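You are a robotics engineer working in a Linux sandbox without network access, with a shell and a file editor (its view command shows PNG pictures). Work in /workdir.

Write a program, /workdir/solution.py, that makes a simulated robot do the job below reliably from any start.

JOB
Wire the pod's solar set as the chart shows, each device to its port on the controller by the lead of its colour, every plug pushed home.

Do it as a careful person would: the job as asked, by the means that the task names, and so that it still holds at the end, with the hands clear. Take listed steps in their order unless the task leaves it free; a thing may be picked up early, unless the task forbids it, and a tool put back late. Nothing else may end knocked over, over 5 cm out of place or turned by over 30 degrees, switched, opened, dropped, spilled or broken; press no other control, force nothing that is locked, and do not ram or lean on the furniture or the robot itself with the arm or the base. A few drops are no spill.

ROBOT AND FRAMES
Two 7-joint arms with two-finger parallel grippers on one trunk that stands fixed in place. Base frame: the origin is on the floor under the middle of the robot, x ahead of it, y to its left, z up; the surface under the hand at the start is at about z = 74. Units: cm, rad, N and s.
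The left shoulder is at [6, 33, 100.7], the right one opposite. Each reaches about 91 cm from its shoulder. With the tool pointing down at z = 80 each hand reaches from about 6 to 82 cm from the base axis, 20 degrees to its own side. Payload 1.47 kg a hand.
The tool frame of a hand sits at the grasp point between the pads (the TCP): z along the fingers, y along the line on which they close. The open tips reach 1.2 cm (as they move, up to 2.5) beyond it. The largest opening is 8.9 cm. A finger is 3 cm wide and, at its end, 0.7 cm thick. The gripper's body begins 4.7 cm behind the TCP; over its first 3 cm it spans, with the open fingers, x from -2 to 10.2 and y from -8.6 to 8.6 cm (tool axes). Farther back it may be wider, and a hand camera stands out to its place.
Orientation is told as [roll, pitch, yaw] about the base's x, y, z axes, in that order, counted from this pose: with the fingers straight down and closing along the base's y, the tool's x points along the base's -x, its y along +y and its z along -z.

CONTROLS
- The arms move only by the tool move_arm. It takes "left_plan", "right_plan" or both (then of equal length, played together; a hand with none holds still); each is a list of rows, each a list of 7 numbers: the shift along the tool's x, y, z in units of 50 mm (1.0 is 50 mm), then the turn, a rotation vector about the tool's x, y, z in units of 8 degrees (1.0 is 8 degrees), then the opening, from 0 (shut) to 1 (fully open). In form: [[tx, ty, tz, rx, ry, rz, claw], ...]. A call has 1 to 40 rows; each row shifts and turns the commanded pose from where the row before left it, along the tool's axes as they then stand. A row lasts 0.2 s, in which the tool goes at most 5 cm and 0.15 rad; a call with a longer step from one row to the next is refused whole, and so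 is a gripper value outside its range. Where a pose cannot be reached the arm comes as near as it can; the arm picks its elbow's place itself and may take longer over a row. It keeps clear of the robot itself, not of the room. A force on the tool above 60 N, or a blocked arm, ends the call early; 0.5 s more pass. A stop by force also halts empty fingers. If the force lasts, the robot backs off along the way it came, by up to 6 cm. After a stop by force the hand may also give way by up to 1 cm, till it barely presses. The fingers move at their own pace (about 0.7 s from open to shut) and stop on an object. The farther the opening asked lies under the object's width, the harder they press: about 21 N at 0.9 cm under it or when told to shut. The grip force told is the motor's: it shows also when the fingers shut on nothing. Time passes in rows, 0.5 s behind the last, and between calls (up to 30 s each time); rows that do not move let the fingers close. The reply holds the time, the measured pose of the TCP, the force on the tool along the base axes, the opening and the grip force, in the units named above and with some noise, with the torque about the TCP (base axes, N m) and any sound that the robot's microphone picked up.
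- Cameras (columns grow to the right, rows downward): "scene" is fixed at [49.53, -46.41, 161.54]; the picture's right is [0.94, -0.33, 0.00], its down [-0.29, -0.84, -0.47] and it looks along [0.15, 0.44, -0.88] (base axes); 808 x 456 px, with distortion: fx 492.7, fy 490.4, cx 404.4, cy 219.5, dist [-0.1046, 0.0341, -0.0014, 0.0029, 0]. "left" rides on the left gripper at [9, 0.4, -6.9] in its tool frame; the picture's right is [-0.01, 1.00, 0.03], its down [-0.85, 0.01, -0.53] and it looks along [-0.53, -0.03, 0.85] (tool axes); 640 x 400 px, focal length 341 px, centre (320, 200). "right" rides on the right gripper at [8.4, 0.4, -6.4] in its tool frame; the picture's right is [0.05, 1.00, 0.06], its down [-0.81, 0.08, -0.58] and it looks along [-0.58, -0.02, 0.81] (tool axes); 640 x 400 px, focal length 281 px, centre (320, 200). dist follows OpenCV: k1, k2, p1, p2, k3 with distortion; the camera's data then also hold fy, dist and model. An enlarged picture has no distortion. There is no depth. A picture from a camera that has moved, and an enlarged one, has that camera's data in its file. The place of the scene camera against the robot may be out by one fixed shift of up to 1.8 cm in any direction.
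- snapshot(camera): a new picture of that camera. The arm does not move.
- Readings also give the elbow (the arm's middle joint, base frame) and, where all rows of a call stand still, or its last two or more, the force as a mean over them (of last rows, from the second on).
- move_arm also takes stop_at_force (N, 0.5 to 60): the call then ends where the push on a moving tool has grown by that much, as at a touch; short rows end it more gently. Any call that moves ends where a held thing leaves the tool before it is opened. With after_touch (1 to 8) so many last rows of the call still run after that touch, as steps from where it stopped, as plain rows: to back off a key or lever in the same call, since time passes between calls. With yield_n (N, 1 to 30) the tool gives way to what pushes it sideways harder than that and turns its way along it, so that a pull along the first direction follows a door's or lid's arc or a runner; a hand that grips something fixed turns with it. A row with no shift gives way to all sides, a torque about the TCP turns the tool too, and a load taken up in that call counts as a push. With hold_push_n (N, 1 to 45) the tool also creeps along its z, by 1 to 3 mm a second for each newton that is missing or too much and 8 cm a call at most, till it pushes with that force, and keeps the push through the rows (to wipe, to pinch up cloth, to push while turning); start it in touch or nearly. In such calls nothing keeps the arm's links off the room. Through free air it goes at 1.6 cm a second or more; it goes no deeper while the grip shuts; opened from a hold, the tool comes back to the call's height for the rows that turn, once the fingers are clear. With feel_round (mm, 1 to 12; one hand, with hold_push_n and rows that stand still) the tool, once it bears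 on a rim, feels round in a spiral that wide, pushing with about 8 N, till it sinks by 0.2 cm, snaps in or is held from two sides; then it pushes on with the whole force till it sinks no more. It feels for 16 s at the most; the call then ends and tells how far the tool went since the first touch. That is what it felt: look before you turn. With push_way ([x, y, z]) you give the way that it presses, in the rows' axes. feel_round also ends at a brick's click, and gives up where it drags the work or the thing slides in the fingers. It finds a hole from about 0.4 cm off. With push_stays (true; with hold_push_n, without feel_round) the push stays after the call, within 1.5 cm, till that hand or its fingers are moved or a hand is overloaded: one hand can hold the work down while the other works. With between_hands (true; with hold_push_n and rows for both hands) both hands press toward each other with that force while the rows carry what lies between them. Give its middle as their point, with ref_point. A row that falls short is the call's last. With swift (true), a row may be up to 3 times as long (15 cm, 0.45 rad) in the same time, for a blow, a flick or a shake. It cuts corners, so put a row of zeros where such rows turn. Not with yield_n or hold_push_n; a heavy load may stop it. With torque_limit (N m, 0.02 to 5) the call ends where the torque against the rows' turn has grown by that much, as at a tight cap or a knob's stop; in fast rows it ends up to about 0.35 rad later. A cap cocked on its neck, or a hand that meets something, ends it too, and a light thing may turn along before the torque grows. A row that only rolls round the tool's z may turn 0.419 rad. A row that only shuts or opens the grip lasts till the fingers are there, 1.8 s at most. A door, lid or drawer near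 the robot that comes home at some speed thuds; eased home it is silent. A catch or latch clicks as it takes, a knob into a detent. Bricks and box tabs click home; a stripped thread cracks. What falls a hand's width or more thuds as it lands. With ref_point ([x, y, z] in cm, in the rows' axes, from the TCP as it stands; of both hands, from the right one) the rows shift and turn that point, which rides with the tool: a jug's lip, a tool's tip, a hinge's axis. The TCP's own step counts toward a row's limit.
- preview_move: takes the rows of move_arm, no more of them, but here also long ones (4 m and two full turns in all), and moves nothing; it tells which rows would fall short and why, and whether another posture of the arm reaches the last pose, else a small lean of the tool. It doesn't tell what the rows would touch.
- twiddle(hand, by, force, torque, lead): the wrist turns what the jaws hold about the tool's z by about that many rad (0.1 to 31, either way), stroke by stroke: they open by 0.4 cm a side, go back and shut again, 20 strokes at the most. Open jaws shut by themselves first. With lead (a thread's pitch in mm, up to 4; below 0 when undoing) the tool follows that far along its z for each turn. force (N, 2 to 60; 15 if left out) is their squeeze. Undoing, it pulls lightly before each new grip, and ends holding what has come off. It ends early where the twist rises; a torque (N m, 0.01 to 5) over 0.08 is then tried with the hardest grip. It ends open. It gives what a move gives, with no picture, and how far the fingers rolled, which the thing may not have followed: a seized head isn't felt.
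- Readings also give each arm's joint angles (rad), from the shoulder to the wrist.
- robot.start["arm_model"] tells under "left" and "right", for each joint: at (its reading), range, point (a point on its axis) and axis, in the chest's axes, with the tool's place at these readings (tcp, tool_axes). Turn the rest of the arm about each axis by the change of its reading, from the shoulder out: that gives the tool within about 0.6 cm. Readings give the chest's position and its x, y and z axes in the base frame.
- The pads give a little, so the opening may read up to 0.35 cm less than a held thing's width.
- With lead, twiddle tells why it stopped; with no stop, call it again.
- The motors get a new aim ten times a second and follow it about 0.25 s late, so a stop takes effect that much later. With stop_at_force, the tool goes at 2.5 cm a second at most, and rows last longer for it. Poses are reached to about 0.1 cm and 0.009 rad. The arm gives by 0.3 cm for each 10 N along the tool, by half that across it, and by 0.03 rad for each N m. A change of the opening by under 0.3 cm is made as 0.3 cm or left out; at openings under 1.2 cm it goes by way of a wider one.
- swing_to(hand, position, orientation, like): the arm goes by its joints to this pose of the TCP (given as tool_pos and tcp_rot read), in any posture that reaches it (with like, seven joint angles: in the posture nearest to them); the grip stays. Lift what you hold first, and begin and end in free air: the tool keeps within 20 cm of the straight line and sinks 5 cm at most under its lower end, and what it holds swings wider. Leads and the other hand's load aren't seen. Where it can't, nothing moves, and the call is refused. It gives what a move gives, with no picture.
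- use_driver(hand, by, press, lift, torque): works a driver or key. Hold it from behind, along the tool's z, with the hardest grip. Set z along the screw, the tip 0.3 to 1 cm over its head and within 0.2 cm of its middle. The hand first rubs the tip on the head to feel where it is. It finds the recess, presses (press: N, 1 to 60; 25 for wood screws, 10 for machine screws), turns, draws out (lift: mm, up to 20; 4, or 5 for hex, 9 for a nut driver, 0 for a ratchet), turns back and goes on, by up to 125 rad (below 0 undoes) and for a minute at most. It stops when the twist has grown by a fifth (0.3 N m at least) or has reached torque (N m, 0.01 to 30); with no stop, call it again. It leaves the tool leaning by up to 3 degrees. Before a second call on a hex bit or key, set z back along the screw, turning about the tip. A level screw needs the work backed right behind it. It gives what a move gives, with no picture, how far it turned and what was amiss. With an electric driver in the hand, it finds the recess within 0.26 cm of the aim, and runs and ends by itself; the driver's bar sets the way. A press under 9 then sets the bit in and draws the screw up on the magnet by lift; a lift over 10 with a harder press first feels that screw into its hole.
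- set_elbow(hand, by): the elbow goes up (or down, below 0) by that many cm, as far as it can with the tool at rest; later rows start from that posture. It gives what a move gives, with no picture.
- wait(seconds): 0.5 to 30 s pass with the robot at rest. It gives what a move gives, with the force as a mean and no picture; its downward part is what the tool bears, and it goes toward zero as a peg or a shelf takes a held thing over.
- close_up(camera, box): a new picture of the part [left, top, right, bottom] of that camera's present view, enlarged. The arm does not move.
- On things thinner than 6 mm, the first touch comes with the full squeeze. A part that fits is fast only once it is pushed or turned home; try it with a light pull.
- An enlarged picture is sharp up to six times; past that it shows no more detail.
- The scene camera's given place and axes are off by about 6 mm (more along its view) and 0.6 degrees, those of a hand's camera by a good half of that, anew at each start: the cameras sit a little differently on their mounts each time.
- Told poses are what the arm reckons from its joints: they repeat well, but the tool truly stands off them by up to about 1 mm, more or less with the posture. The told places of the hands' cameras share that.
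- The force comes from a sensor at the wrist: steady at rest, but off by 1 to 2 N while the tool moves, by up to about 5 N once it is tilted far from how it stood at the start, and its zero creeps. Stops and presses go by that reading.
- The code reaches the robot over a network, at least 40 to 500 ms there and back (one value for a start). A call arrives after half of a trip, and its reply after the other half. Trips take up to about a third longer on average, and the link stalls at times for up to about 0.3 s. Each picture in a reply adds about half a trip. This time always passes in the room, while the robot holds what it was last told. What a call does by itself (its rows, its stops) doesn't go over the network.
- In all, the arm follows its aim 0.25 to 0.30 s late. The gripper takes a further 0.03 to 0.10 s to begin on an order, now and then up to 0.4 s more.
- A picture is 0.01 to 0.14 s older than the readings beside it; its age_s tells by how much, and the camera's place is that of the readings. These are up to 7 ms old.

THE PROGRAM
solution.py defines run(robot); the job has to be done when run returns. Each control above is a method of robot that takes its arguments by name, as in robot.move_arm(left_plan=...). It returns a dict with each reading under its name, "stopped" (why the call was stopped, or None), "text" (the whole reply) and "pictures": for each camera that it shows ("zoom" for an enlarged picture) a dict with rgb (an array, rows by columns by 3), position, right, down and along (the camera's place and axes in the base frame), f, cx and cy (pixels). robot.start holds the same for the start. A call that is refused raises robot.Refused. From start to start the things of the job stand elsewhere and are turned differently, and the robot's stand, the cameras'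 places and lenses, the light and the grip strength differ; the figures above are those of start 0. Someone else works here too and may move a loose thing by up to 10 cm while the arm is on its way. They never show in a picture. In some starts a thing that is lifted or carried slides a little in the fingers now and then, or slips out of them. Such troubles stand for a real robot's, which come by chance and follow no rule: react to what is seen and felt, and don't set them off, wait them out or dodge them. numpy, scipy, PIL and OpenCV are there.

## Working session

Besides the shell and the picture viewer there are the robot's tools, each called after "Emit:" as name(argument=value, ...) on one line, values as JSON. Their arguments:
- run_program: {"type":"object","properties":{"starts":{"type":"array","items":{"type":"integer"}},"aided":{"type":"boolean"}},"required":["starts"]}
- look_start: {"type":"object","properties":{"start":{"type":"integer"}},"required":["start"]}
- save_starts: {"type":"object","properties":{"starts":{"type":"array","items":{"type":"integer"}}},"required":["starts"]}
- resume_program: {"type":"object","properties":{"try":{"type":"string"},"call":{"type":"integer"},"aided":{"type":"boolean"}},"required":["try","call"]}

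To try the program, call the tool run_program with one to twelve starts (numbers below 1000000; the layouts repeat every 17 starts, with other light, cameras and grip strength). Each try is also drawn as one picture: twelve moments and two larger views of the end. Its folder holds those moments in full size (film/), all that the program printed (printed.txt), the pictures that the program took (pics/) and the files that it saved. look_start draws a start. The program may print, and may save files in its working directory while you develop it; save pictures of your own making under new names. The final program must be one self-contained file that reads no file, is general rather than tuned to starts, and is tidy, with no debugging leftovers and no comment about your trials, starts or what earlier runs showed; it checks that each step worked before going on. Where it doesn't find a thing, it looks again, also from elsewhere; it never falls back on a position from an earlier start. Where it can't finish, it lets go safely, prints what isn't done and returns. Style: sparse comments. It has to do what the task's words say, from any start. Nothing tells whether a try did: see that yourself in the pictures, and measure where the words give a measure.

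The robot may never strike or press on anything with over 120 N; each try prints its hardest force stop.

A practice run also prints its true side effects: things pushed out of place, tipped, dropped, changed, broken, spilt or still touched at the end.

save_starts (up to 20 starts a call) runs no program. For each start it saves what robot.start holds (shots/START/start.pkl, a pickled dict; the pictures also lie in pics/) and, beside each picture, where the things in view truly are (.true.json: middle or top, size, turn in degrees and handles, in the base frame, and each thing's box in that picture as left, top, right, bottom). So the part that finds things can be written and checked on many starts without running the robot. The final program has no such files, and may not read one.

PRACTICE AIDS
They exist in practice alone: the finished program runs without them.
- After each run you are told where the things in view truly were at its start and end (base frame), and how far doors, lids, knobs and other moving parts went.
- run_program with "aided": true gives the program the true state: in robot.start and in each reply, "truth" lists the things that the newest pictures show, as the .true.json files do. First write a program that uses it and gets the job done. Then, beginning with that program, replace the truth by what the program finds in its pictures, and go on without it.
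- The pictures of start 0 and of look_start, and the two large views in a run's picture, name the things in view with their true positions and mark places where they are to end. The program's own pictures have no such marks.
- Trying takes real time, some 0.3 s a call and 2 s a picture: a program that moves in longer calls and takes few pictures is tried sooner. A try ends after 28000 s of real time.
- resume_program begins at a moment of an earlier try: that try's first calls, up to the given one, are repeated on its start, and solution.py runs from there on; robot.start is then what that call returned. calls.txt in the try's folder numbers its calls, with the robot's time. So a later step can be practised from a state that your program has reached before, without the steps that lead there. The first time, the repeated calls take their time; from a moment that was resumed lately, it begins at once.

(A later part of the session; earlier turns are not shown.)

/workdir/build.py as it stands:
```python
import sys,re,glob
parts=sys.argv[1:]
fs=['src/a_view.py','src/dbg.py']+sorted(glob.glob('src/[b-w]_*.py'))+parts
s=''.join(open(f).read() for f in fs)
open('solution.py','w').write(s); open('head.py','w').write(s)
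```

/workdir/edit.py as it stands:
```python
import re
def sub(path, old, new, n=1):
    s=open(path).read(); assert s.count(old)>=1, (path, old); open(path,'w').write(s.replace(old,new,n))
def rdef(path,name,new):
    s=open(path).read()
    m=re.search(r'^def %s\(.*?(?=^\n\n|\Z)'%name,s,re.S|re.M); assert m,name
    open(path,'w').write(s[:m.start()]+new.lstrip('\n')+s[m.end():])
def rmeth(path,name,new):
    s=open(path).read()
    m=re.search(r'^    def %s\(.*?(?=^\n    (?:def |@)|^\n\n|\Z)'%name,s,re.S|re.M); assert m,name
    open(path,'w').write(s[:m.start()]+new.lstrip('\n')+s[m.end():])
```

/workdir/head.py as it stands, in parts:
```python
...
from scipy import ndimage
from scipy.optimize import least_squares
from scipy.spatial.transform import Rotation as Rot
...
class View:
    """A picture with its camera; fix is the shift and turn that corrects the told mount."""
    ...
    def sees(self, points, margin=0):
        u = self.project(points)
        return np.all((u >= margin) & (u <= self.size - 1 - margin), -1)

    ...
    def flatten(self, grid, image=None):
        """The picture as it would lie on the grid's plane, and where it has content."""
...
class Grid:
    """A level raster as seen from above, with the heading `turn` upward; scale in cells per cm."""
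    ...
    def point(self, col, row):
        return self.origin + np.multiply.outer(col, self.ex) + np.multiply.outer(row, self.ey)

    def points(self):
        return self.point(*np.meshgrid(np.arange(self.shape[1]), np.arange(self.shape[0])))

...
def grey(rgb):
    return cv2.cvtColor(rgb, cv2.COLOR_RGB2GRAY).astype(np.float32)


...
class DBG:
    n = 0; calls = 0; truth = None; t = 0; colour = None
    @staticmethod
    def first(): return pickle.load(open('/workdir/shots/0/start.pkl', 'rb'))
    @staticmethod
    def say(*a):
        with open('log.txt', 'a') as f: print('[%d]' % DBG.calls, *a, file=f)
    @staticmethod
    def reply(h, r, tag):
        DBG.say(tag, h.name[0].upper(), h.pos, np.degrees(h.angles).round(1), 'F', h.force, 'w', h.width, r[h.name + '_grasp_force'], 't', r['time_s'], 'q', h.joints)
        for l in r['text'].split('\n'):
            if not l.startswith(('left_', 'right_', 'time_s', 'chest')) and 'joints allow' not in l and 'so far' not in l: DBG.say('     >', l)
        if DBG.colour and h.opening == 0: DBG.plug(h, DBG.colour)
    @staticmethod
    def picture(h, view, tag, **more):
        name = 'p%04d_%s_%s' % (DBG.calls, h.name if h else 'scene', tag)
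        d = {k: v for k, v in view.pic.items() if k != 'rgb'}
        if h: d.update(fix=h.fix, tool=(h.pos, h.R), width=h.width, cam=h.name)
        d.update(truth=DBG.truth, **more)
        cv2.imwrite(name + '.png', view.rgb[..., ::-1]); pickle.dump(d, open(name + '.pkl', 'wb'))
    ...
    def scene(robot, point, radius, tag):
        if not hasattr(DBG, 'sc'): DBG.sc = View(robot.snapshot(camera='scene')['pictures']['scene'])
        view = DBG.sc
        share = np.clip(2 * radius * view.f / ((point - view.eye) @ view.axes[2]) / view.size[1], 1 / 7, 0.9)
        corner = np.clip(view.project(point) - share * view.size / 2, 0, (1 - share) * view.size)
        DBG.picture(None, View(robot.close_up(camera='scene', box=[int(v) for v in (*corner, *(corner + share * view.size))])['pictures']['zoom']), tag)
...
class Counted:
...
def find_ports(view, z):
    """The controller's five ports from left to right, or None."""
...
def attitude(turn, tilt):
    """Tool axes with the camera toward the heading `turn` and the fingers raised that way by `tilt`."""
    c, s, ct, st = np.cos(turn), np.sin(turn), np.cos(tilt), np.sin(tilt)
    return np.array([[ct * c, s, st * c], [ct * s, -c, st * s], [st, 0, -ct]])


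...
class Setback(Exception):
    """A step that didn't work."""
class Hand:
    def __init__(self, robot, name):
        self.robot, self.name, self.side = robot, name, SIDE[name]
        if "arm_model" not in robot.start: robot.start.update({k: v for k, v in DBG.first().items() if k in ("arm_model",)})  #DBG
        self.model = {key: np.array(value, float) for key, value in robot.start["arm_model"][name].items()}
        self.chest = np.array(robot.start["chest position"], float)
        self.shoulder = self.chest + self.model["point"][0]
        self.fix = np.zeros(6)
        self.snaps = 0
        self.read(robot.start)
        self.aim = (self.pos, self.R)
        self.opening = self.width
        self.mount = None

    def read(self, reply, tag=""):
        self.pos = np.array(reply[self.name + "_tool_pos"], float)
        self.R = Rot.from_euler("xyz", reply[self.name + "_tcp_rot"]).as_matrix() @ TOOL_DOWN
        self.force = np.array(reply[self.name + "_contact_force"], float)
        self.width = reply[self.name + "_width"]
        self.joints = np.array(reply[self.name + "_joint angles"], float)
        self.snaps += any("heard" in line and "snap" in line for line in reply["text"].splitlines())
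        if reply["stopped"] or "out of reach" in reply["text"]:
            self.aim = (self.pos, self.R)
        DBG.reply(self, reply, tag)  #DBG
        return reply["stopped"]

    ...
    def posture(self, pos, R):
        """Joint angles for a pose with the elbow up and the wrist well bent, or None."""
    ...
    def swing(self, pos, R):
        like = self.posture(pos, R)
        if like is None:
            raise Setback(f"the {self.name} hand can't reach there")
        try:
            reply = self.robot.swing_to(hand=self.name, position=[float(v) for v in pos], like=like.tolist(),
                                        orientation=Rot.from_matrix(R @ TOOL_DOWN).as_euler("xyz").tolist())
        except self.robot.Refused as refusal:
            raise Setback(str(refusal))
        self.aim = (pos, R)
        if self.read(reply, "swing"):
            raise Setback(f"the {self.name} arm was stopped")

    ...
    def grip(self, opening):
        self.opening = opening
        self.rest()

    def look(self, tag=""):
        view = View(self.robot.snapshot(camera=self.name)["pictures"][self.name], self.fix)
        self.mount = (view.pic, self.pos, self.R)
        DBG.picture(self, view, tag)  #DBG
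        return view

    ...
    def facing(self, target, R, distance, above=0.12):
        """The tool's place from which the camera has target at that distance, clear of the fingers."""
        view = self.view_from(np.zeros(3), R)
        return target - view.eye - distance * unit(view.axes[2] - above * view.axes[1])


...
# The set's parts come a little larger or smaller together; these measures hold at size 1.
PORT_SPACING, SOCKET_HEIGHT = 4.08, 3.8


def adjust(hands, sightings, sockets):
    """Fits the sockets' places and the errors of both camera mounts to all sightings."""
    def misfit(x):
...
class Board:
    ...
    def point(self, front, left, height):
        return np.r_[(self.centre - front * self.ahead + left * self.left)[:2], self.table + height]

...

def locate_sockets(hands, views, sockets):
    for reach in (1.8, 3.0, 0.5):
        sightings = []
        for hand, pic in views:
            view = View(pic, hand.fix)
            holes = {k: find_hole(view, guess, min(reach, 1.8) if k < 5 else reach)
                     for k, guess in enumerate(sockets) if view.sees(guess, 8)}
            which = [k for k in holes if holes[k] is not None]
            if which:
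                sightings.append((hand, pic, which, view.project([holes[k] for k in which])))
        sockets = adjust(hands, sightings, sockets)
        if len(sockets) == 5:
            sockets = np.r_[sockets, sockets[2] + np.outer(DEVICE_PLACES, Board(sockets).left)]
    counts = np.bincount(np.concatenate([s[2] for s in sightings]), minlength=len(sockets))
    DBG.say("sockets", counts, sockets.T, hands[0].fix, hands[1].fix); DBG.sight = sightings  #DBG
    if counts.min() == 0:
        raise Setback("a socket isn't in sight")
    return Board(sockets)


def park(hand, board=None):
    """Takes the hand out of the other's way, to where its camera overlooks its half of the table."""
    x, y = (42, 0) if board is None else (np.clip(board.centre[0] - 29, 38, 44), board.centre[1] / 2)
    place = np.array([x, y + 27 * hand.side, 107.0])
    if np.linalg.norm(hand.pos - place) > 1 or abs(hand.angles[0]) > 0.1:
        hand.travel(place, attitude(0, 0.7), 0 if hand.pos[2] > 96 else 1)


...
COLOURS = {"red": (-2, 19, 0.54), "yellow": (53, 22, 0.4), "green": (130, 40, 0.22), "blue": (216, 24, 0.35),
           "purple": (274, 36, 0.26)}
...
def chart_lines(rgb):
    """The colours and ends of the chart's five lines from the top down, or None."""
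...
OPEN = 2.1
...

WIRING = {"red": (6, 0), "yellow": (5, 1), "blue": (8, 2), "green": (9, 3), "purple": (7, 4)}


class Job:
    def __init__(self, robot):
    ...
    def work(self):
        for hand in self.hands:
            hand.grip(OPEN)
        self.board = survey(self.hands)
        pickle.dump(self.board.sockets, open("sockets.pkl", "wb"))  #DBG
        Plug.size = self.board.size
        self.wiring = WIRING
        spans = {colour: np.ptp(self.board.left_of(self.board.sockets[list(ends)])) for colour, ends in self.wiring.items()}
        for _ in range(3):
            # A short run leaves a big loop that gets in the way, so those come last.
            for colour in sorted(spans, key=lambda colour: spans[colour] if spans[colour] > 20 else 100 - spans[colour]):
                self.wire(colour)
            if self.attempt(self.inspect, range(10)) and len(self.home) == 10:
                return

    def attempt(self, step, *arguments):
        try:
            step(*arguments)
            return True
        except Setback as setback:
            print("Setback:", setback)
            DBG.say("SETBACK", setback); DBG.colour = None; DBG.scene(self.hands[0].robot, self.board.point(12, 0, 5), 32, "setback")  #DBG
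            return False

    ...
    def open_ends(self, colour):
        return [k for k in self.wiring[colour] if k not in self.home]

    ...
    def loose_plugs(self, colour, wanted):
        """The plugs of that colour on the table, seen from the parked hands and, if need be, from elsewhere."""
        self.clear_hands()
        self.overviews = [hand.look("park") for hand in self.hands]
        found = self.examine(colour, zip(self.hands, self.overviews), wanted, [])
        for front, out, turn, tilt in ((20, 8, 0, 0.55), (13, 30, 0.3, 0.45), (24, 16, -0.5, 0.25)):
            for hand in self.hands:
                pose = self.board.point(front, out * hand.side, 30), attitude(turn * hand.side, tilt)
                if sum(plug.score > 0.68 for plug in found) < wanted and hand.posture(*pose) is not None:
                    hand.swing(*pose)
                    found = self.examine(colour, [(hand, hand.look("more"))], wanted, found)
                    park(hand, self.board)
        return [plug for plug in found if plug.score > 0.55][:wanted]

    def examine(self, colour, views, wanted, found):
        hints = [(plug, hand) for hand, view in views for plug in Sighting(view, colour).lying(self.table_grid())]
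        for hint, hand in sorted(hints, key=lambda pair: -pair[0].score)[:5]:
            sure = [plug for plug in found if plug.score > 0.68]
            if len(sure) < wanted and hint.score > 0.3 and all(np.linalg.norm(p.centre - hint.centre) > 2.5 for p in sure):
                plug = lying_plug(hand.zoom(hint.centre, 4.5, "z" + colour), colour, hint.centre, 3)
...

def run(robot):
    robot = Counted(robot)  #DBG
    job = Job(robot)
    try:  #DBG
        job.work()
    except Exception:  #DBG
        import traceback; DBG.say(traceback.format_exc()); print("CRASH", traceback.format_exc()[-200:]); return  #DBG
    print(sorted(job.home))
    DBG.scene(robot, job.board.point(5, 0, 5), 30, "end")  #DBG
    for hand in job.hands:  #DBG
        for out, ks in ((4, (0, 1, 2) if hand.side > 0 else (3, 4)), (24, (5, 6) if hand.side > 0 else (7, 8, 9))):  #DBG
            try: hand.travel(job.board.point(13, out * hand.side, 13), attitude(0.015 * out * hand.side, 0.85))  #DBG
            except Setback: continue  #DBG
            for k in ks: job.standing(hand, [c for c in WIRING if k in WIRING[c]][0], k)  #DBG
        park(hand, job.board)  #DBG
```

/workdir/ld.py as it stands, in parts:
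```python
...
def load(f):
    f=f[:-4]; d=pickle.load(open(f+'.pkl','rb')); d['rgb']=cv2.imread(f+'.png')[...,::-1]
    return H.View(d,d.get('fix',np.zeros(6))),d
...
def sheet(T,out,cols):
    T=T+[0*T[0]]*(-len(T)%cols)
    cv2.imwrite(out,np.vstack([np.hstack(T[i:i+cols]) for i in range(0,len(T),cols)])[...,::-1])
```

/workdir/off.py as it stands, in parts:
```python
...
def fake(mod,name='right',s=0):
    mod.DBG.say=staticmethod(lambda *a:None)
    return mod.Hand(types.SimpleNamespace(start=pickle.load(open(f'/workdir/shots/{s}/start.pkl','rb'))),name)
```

View /workdir/v/a.png

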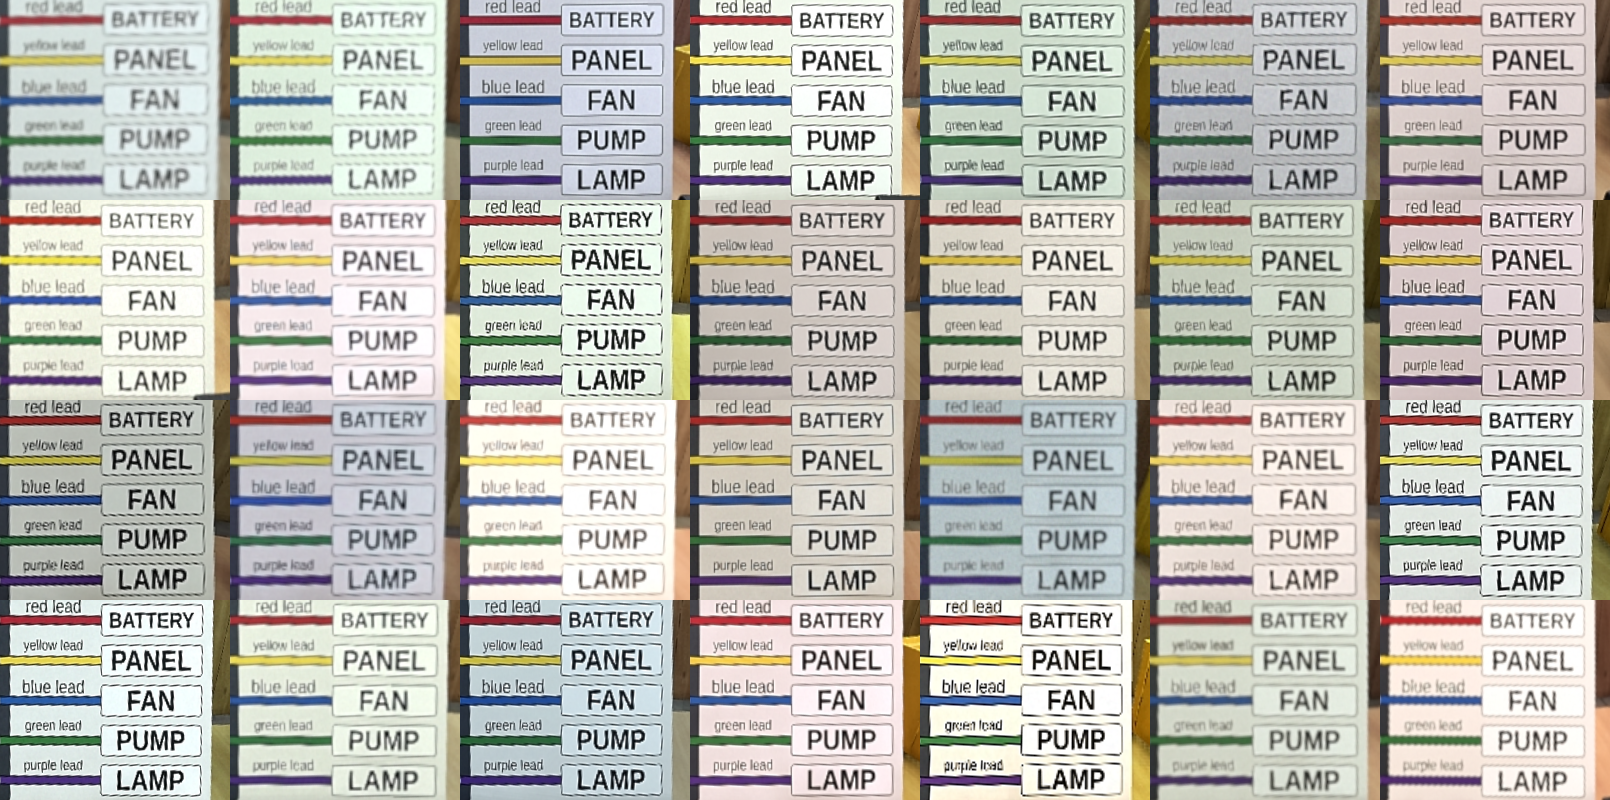

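```bash
cd /workdir && cat > t_lab.py <<'EOF'
import glob,pickle,numpy as np,cv2
import head as H, ld
T=[]
for d in ['015_start34','015_start36','015_start49']:
    B=H.Board(pickle.load(open(f'runs/{d}/sockets.pkl','rb')))
    fix={c:ld.load(sorted(glob.glob(f'runs/{d}/*_{c}_park.png'))[0])[1]['fix'] for c in ('left','right')}
    V=[H.View(x,fix[x['cam']]) for f in sorted(glob.glob(f'runs/{d}/*_board.png')) for x in [ld.load(f)[1]]]
    for k in range(5,10):
        g=H.Grid(B.sockets[k]+2.5*B.ahead,4.5,2,16,B.turn)
        row=[v.flatten(g)[0] for v in V if v.sees(g.points()).all()]
        T+=(row+[0*row[0]]*10)[:10]
ld.sheet(T,'v/a.png',10)
EOF
python3 t_lab.py
```

```text
(no output)
```

View /workdir/v/a.png

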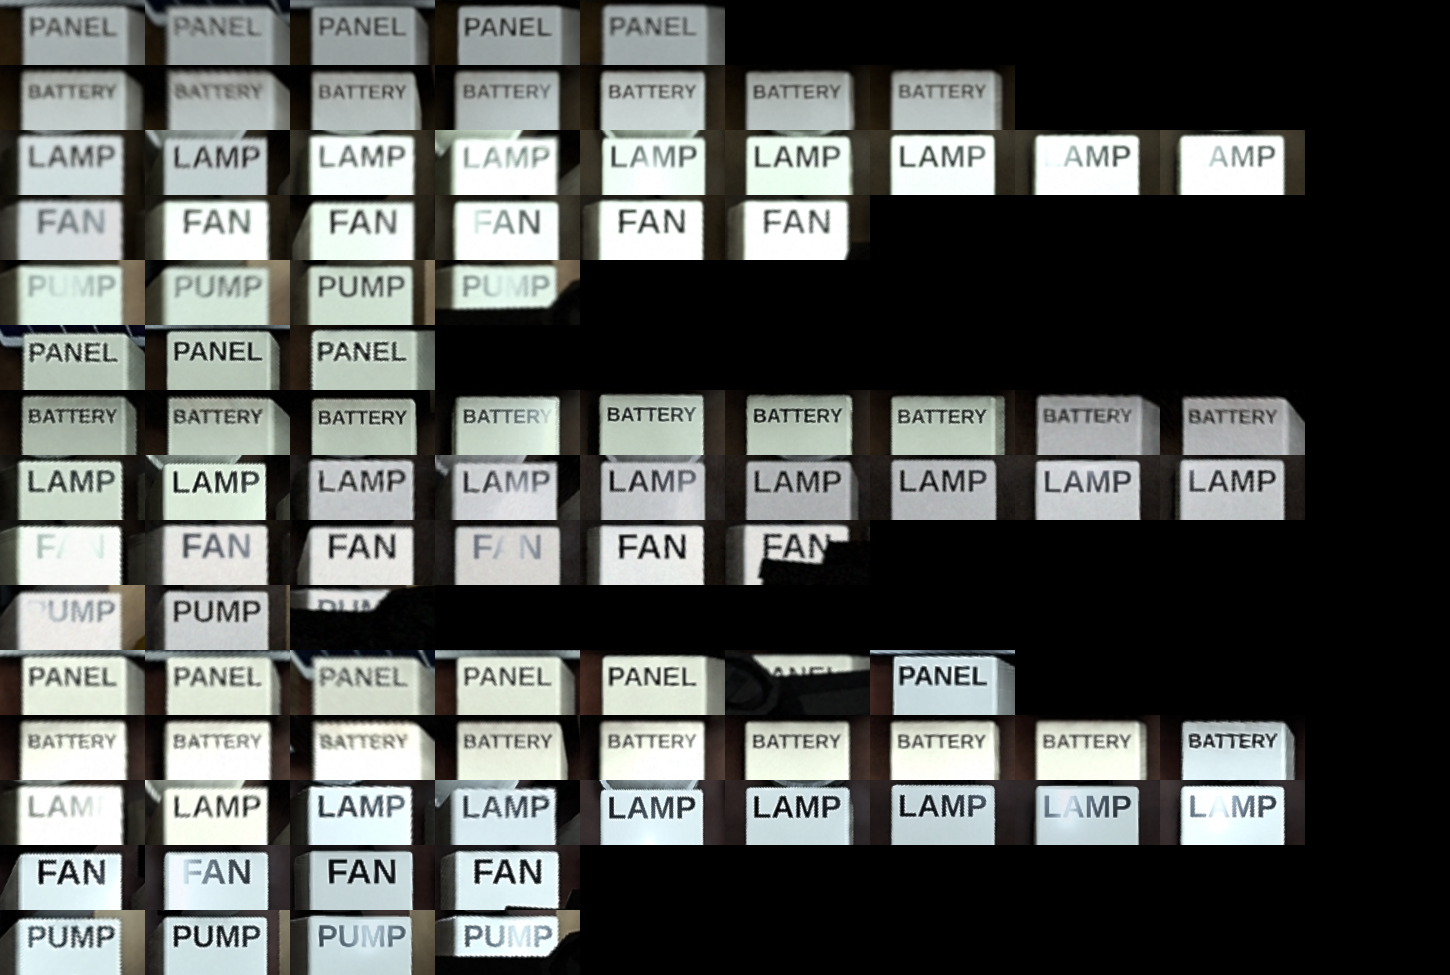

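```bash
cd /workdir && cat >> src/f_chart.py <<'EOF'


def lettering(rgb):
    image = grey(rgb)
    return cv2.GaussianBlur(image, (0, 0), 1.2) - ndimage.uniform_filter1d(image, 21, 1)


def chart_wiring(rgb, board, views):
    """Each colour's device socket and port, from matching the chart's words to the devices' labels; or None."""
    lines = chart_lines(rgb)
    if lines is None:
        return None
    straightened = np.array([(x, 20 + 40 * port) for port in range(5) for x in (-100, 0)], float)
    words = lettering(cv2.warpPerspective(rgb, cv2.findHomography(lines[1].reshape(-1, 2), straightened)[0], (106, 200)))
    likeness = np.zeros((5, 5))
    for device, view, scale in product(range(5), views, np.linspace(10, 17, 15)):
        label, seen = view.flatten(Grid(board.sockets[5 + device] + 2.85 * board.ahead, 2.9, 0.8, scale, board.turn))
        if seen.all():
            match = np.pad(cv2.matchTemplate(words, lettering(label), cv2.TM_CCOEFF_NORMED).max(1), len(label) // 2)
            likeness[:, device] = np.maximum(likeness[:, device], match.reshape(5, 40)[:, 14:27].max(1))
    ports, devices = linear_sum_assignment(likeness, maximize=True)
    DBG.likeness = likeness; DBG.say("CHART", lines[0], devices, likeness)  #DBG
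    if likeness[ports, devices].mean() < 0.7:
        return None
    return {colour: (5 + int(devices[port]), port) for port, colour in enumerate(lines[0])}


def read_chart(hands, board, views):
    for (front, out, height), hand in product(((16, 4, 24), (19, 12, 30), (12, -2, 20)), hands[::-1]):
        pose = board.point(front, out * hand.side, height), attitude(board.turn, 1.5)
        if hand.posture(*pose) is not None:
            hand.swing(*pose)
            wiring = chart_wiring(hand.look("chart").rgb, board, views)
            park(hand, board)
            if wiring:
                return wiring
    raise Setback("the chart can't be read")
EOF
sed -i 's/from scipy.optimize import least_squares/from scipy.optimize import least_squares, linear_sum_assignment/' src/a_view.py; python3 build.py
cat > t_lab.py <<'EOF'
import glob,pickle,numpy as np,cv2,time
import head as H, ld, off
hs=[off.fake(H,'left'),off.fake(H,'right')]
for d in sorted(glob.glob('runs/01[12]_*')):
    if not glob.glob(d+'/*_chart.png'): print(d,'no chart');continue
    B=H.Board(pickle.load(open(f'{d}/sockets.pkl','rb')))
    fix={c:ld.load(sorted(glob.glob(f'{d}/*_{c}_park.png'))[0])[1]['fix'] for c in ('left','right')}
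    V=[H.View(x,fix[x['cam']]) for f in sorted(glob.glob(f'{d}/*_board.png')) for x in [ld.load(f)[1]]]
    o=''
    for f in glob.glob(d+'/*_chart.png'):
        t=time.time(); w=H.chart_wiring(ld.load(f)[0].rgb,B,V); L=H.DBG.likeness; good=L[range(5),[1,0,3,4,2]]; L2=L.copy(); L2[range(5),[1,0,3,4,2]]=0
        o+=' %s min %.2f mean %.2f other %.2f %.1fs'%(w==H.WIRING,good.min(),good.mean(),L2.max(),time.time()-t)
    print(d[9:],o,[int(h.posture(B.point(f,ou*h.side,z),H.attitude(B.turn,1.5)) is not None) for f,ou,z in ((16, 4, 24), (19, 12, 30), (12, -2, 20)) for h in hs])
EOF
python3 t_lab.py
```

```text
start34  True min 0.87 mean 0.90 other 0.77 0.4s True min 0.86 mean 0.92 other 0.82 0.4s [1, 1, 1, 1, 1, 1]
start35  True min 0.85 mean 0.89 other 0.79 0.4s True min 0.86 mean 0.89 other 0.76 0.4s [1, 1, 1, 1, 1, 1]
start36  True min 0.86 mean 0.89 other 0.77 0.4s True min 0.87 mean 0.90 other 0.74 0.4s [1, 1, 1, 1, 1, 1]
start37  True min 0.85 mean 0.90 other 0.77 0.4s True min 0.88 mean 0.91 other 0.79 0.4s [1, 1, 1, 1, 1, 1]
start38  True min 0.85 mean 0.88 other 0.74 0.4s True min 0.88 mean 0.91 other 0.78 0.4s [1, 1, 1, 1, 1, 1]
start39  True min 0.87 mean 0.90 other 0.76 0.4s True min 0.86 mean 0.89 other 0.74 0.4s [1, 1, 1, 1, 1, 1]
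runs/012_start40 no chart
start41  True min 0.87 mean 0.90 other 0.75 0.4s True min 0.88 mean 0.91 other 0.78 0.4s [1, 1, 1, 1, 1, 1]
runs/012_start42 no chart
start43  True min 0.85 mean 0.89 other 0.80 0.4s True min 0.83 mean 0.89 other 0.78 0.4s [1, 1, 1, 1, 1, 1]
start44  True min 0.87 mean 0.90 other 0.75 0.5s True min 0.88 mean 0.91 other 0.78 0.4s [1, 1, 1, 1, 1, 1]
start46  True min 0.88 mean 0.92 other 0.77 0.4s True min 0.90 mean 0.92 other 0.79 0.4s [1, 1, 1, 1, 1, 1]
start47  True min 0.86 mean 0.89 other 0.78 0.4s True min 0.83 mean 0.89 other 0.77 0.4s [1, 1, 1, 1, 1, 1]
runs/012_start48 no chart
start49  True min 0.85 mean 0.89 other 0.76 0.4s True min 0.88 mean 0.91 other 0.79 0.4s [1, 1, 1, 1, 1, 1]
start50  True min 0.84 mean 0.87 other 0.80 0.4s True min 0.86 mean 0.89 other 0.79 0.4s [1, 1, 1, 1, 1, 1]
start96  True min 0.88 mean 0.92 other 0.77 0.4s True min 0.89 mean 0.93 other 0.80 0.4s [1, 1, 1, 1, 1, 1]
```

```bash
cd /workdir && tail -n 3 runs/012_start4[028]/printed.txt | cut -c1-200; for w in 9 13; do sed -i -E "s/uniform_filter1d\(image, [0-9]+, 1\)/uniform_filter1d(image, $w, 1)/; s/    image = grey\(rgb\)$/    image = cv2.GaussianBlur(grey(rgb), (0, 0), 1.2)/; s/return cv2.GaussianBlur\(image, \(0, 0\), 1.2\) -/return image -/" src/f_chart.py; python3 build.py; python3 t_lab.py | grep -v "no chart" | cut -c1-90; done
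```

```text
==> runs/012_start40/printed.txt <==
  File "solution.py", line 423, in survey
    raise Setback("a socket isn't in sight")
<run_path>.Setback: a socket isn't in sight

==> runs/012_start42/printed.txt <==
  File "solution.py", line 423, in survey
    raise Setback("a socket isn't in sight")
<run_path>.Setback: a socket isn't in sight

==> runs/012_start48/printed.txt <==
  File "solution.py", line 423, in survey
    raise Setback("a socket isn't in sight")
<run_path>.Setback: a socket isn't in sight
start34  True min 0.93 mean 0.94 other 0.83 0.4s True min 0.89 mean 0.93 other 0.84 0.4s [
start35  True min 0.92 mean 0.94 other 0.86 0.4s True min 0.90 mean 0.94 other 0.84 0.4s [
start36  True min 0.92 mean 0.93 other 0.84 0.4s True min 0.93 mean 0.95 other 0.83 0.4s [
start37  True min 0.93 mean 0.95 other 0.83 0.4s True min 0.95 mean 0.96 other 0.85 0.4s [
start38  True min 0.91 mean 0.94 other 0.84 0.4s True min 0.92 mean 0.94 other 0.85 0.4s [
start39  True min 0.93 mean 0.95 other 0.85 0.4s True min 0.90 mean 0.94 other 0.84 0.4s [
start41  True min 0.93 mean 0.94 other 0.84 0.4s True min 0.93 mean 0.95 other 0.86 0.4s [
start43  True min 0.88 mean 0.92 other 0.85 0.4s True min 0.90 mean 0.94 other 0.87 0.4s [
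start44  True min 0.93 mean 0.95 other 0.84 0.5s True min 0.92 mean 0.94 other 0.83 0.5s [
start46  True min 0.92 mean 0.94 other 0.84 0.4s True min 0.94 mean 0.95 other 0.85 0.4s [
start47  True min 0.93 mean 0.95 other 0.86 0.4s True min 0.91 mean 0.95 other 0.86 0.4s [
start49  True min 0.92 mean 0.94 other 0.83 0.4s True min 0.92 mean 0.94 other 0.87 0.4s [
start50  True min 0.91 mean 0.93 other 0.84 0.4s True min 0.90 mean 0.94 other 0.86 0.4s [
start96  True min 0.91 mean 0.94 other 0.84 0.4s True min 0.92 mean 0.94 other 0.85 0.4s [
start34  True min 0.92 mean 0.94 other 0.82 0.4s True min 0.91 mean 0.94 other 0.84 0.4s [
start35  True min 0.92 mean 0.94 other 0.85 0.4s True min 0.91 mean 0.94 other 0.82 0.4s [
start36  True min 0.92 mean 0.93 other 0.82 0.4s True min 0.93 mean 0.95 other 0.82 0.4s [
start37  True min 0.92 mean 0.94 other 0.82 0.4s True min 0.94 mean 0.96 other 0.84 0.4s [
start38  True min 0.91 mean 0.93 other 0.81 0.4s True min 0.92 mean 0.94 other 0.83 0.4s [
start39  True min 0.93 mean 0.95 other 0.83 0.4s True min 0.91 mean 0.94 other 0.82 0.4s [
start41  True min 0.92 mean 0.94 other 0.82 0.4s True min 0.93 mean 0.95 other 0.85 0.4s [
start43  True min 0.89 mean 0.93 other 0.84 0.4s True min 0.91 mean 0.94 other 0.85 0.4s [
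start44  True min 0.93 mean 0.94 other 0.82 0.4s True min 0.91 mean 0.94 other 0.82 0.4s [
start46  True min 0.92 mean 0.94 other 0.82 0.4s True min 0.93 mean 0.94 other 0.84 0.4s [
start47  True min 0.92 mean 0.95 other 0.84 0.4s True min 0.91 mean 0.95 other 0.84 0.4s [
start49  True min 0.92 mean 0.94 other 0.82 0.4s True min 0.93 mean 0.95 other 0.85 0.4s [
start50  True min 0.90 mean 0.92 other 0.83 0.4s True min 0.91 mean 0.94 other 0.83 0.4s [
start96  True min 0.90 mean 0.94 other 0.82 0.4s True min 0.92 mean 0.95 other 0.85 0.4s [
```

```bash
cd /workdir && python3 - <<'EOF'
from edit import *
sub('src/f_chart.py','mean() < 0.7','mean() < 0.82')
d='src/d_survey.py'
sub(d,'''    if counts.min() == 0:
        raise Setback("a socket isn't in sight")
    return Board(sockets)
''','''    return Board(sockets) if counts.min() else None
''')
sub(d,'''def locate_sockets(hands, views, sockets):
''','''def locate_sockets(hands, views, sockets):
    """The board with all its sockets, from the ports' rough places; None if one of them isn't seen."""
''')
rdef(d,'survey','''
def find_controller(hands):
    for (x, y, tilt), hand in product(((57, 3, 0.6), (52, 12, 0.55), (55, -4, 0.9), (62, 8, 0.4)), hands):
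        hand.swing(np.array([x, y * hand.side, 102.0]), attitude(0.15 * hand.side, tilt))
        ports = find_ports(hand.look("first"), 74 + SOCKET_HEIGHT)
        if ports is None or hand is not hands[0]:
            park(hand)
        if ports is not None:
            return Board(ports)
    raise Setback("the controller isn't in sight")


def survey(hands):
    """Finds the ten sockets from many sides, which also tells how the cameras truly sit."""
    rough, views = find_controller(hands), []
    for spread in (1, 1.25):
        for hand in hands:
            for out, turn, tilt, distance in VIEWPOINTS:
                R = attitude(turn * hand.side, tilt / spread)
                for front in (0, 3, 6, 9):
                    pos = hand.facing(rough.point(front, spread * out * hand.side, SOCKET_HEIGHT), R, distance)
                    if hand.posture(pos, R) is not None:
                        hand.swing(pos, R)
                        views.append((hand, hand.look("board").pic))
                        break
            park(hand)
        board = locate_sockets(hands, views, rough.sockets)
        if board:
            return board, [View(pic, hand.fix) for hand, pic in views]
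    raise Setback("a socket isn't in sight")
''')
sub(d,'''PORT_SPACING, SOCKET_HEIGHT = 4.08, 3.8
''','''PORT_SPACING, SOCKET_HEIGHT = 4.08, 3.8
# Each hand's looks at the board: how far out on its side, the tool's heading and tilt, and the camera's distance.
VIEWPOINTS = ((5, 0.15, 0.6, 34), (0, 0.2, 1.2, 24), (26, 0.65, 1.2, 24), (28, 0.5, 0.7, 28),
              (16, 1.2, 0.25, 27), (14, 0, 0.35, 27), (16, -1.2, 0.25, 27))
''')
w='src/w_job.py'
sub(w,'''            hand.grip(OPEN)
        self.board = survey(self.hands)
''','''            hand.grip(OPEN)
            park(hand)
        self.board, views = survey(self.hands)
''')
sub(w,'self.wiring = WIRING','self.wiring = read_chart(self.hands, self.board, views)')
sub(w,'''WIRING = {"red": (6, 0), "yellow": (5, 1), "blue": (8, 2), "green": (9, 3), "purple": (7, 4)}


''','')
sub('src/c_hand.py','self.mount = None','self.mount = (robot.start["pictures"][name], self.pos, self.R)')
sub('src/c_hand.py','''robot.start.update({k: v for k, v in DBG.first().items() if k in ("arm_model",)})''','''robot.start.update({k: v for k, v in DBG.first().items() if k in ("arm_model", "pictures")})''')
rdef(w,'run','''
def run(robot):
    robot = Counted(robot)  #DBG
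    job = Job(robot)
    try:
        job.attempt(job.work)
    finally:
        job.attempt(job.clear_hands)
        job.report()
    DBG.scene(robot, job.board.point(5, 0, 5), 30, "end")  #DBG
''')
sub(w,'''            park(hand, self.board)


def run''','''            park(hand, self.board)

    def report(self):
        undone = [colour for colour in self.wiring if self.open_ends(colour)] if self.wiring else list(COLOURS)
        print("Not wired: " + ", ".join(undone) if undone else "All five leads are wired.")


def run''')
sub(w,'''DBG.scene(self.hands[0].robot, self.board.point(12, 0, 5), 32, "setback")''','''DBG.scene(self.hands[0].robot, np.array([55, 0, 79]), 32, "setback")''')
EOF
python3 build.py; cat > t_sv.py <<'EOF'
import glob,pickle,numpy as np,cv2,time
import head as H, ld, off
for d in ['runs/012_start40','runs/012_start42','runs/012_start48']:
    hs={c:off.fake(H,c) for c in ('left','right')}
    H.DBG.say=staticmethod(lambda *a:print(a[1]))
    V=[(hs[x['cam']],x) for f in sorted(glob.glob(f'{d}/*_board.png')) for x in [ld.load(f)[1]]]
    p=H.find_ports(H.View(V[0][1]),77.8)
    print(H.locate_sockets(list(hs.values()),V,p).size)
print(pickle.load(open('shots/0/start.pkl','rb'))['pictures'].keys())
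EOF
python3 t_sv.py; python3 -m pyflakes solution.py 2>&1 | head
```

```text
[11 10 10 11 11  6  9  9  7  4]
1.0778090175039785
[11  9  9 10 10  5  9  9  7  4]
1.0470416332094203
[11 10  8  9 10  5  8  9  7  5]
1.0624296285377162
dict_keys(['scene', 'right', 'left'])
python3.13: No module named pyflakes
```

```bash
cd /workdir && python3 - <<'EOF'
from edit import *
import re,glob
for f in glob.glob('src/[a-w]_*.py'):
    s=open(f).read()
    s=re.sub(r'\.look\("\w+"\)','.look()',s)
    s=re.sub(r', "(z|pre|held|out)" \+ (guess\.)?colour\)',')',s)
    s=s.replace(', tag=""','').replace('self.read(reply, "swing")','self.read(reply)').replace('DBG.picture(self, view, tag)','DBG.picture(self, view, DBG.who())').replace('DBG.reply(self, reply, tag)','DBG.reply(self, reply, "swing" * (DBG.who() == "swing"))')
    open(f,'w').write(s)
sub('src/dbg.py','''    @staticmethod
    def say(''','''    @staticmethod
    def who():
        import sys; return sys._getframe(2).f_code.co_name.replace('_', '')
    @staticmethod
    def say(''')
open('build.py','w').write('''import sys,re,glob
final='final' in sys.argv
parts=[a for a in sys.argv[1:] if a!='final']
fs=['src/a_view.py']+['src/dbg.py']*(not final)+sorted(glob.glob('src/[b-w]_*.py'))+parts
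s='\\n\\n\\n'.join(open(f).read().strip('\\n') for f in fs)+'\\n'
if final:
    s=''.join(l for l in s.splitlines(True) if not l.rstrip().endswith('#DBG'))
    assert 'DBG' not in s and 'pickle' not in s
else: open('head.py','w').write(s)
compile(s,'solution.py','exec'); open('solution.py','w').write(s)
''')
EOF
cat > lint.py <<'EOF'
import ast,builtins,symtable,sys,re
s=open('solution.py').read(); t=symtable.symtable(s,'s','exec'); G={x.get_name() for x in t.get_symbols() if x.is_assigned() or x.is_imported() or x.is_namespace()}
def walk(t):
    for x in t.get_symbols():
        if x.is_global() and x.is_referenced() and x.get_name() not in G and not hasattr(builtins,x.get_name()): print('undefined',x.get_name(),'in',t.get_name())
    for c in t.get_children(): walk(c)
walk(t)
for n in G|set(re.findall(r'def (\w+)',s)):
    if len(re.findall(r'\b%s\b'%n,s))<2 and n!='run': print('unused',n)
for fn in ast.walk(ast.parse(s)):
    if isinstance(fn,ast.FunctionDef):
        used={n.id for n in ast.walk(fn) if isinstance(n,ast.Name) and isinstance(n.ctx,ast.Load)}
        for n in {a.arg for a in fn.args.args}|{n.id for n in ast.walk(fn) if isinstance(n,ast.Name) and isinstance(n.ctx,ast.Store)}:
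            if n not in used and n not in('_','self'): print('unused local',n,'in',fn.name)
for m in set(re.findall(r'self\.(\w+)\(',s)):
    if 'def %s('%m not in s: print('no method',m)
print(len(s.splitlines()),'lines, longest',max(map(len,s.splitlines())))
EOF
python3 build.py final && python3 lint.py; python3 build.py; grep -n '"[a-z]*" + ' solution.py | head
```

```text
1280 lines, longest 132
```

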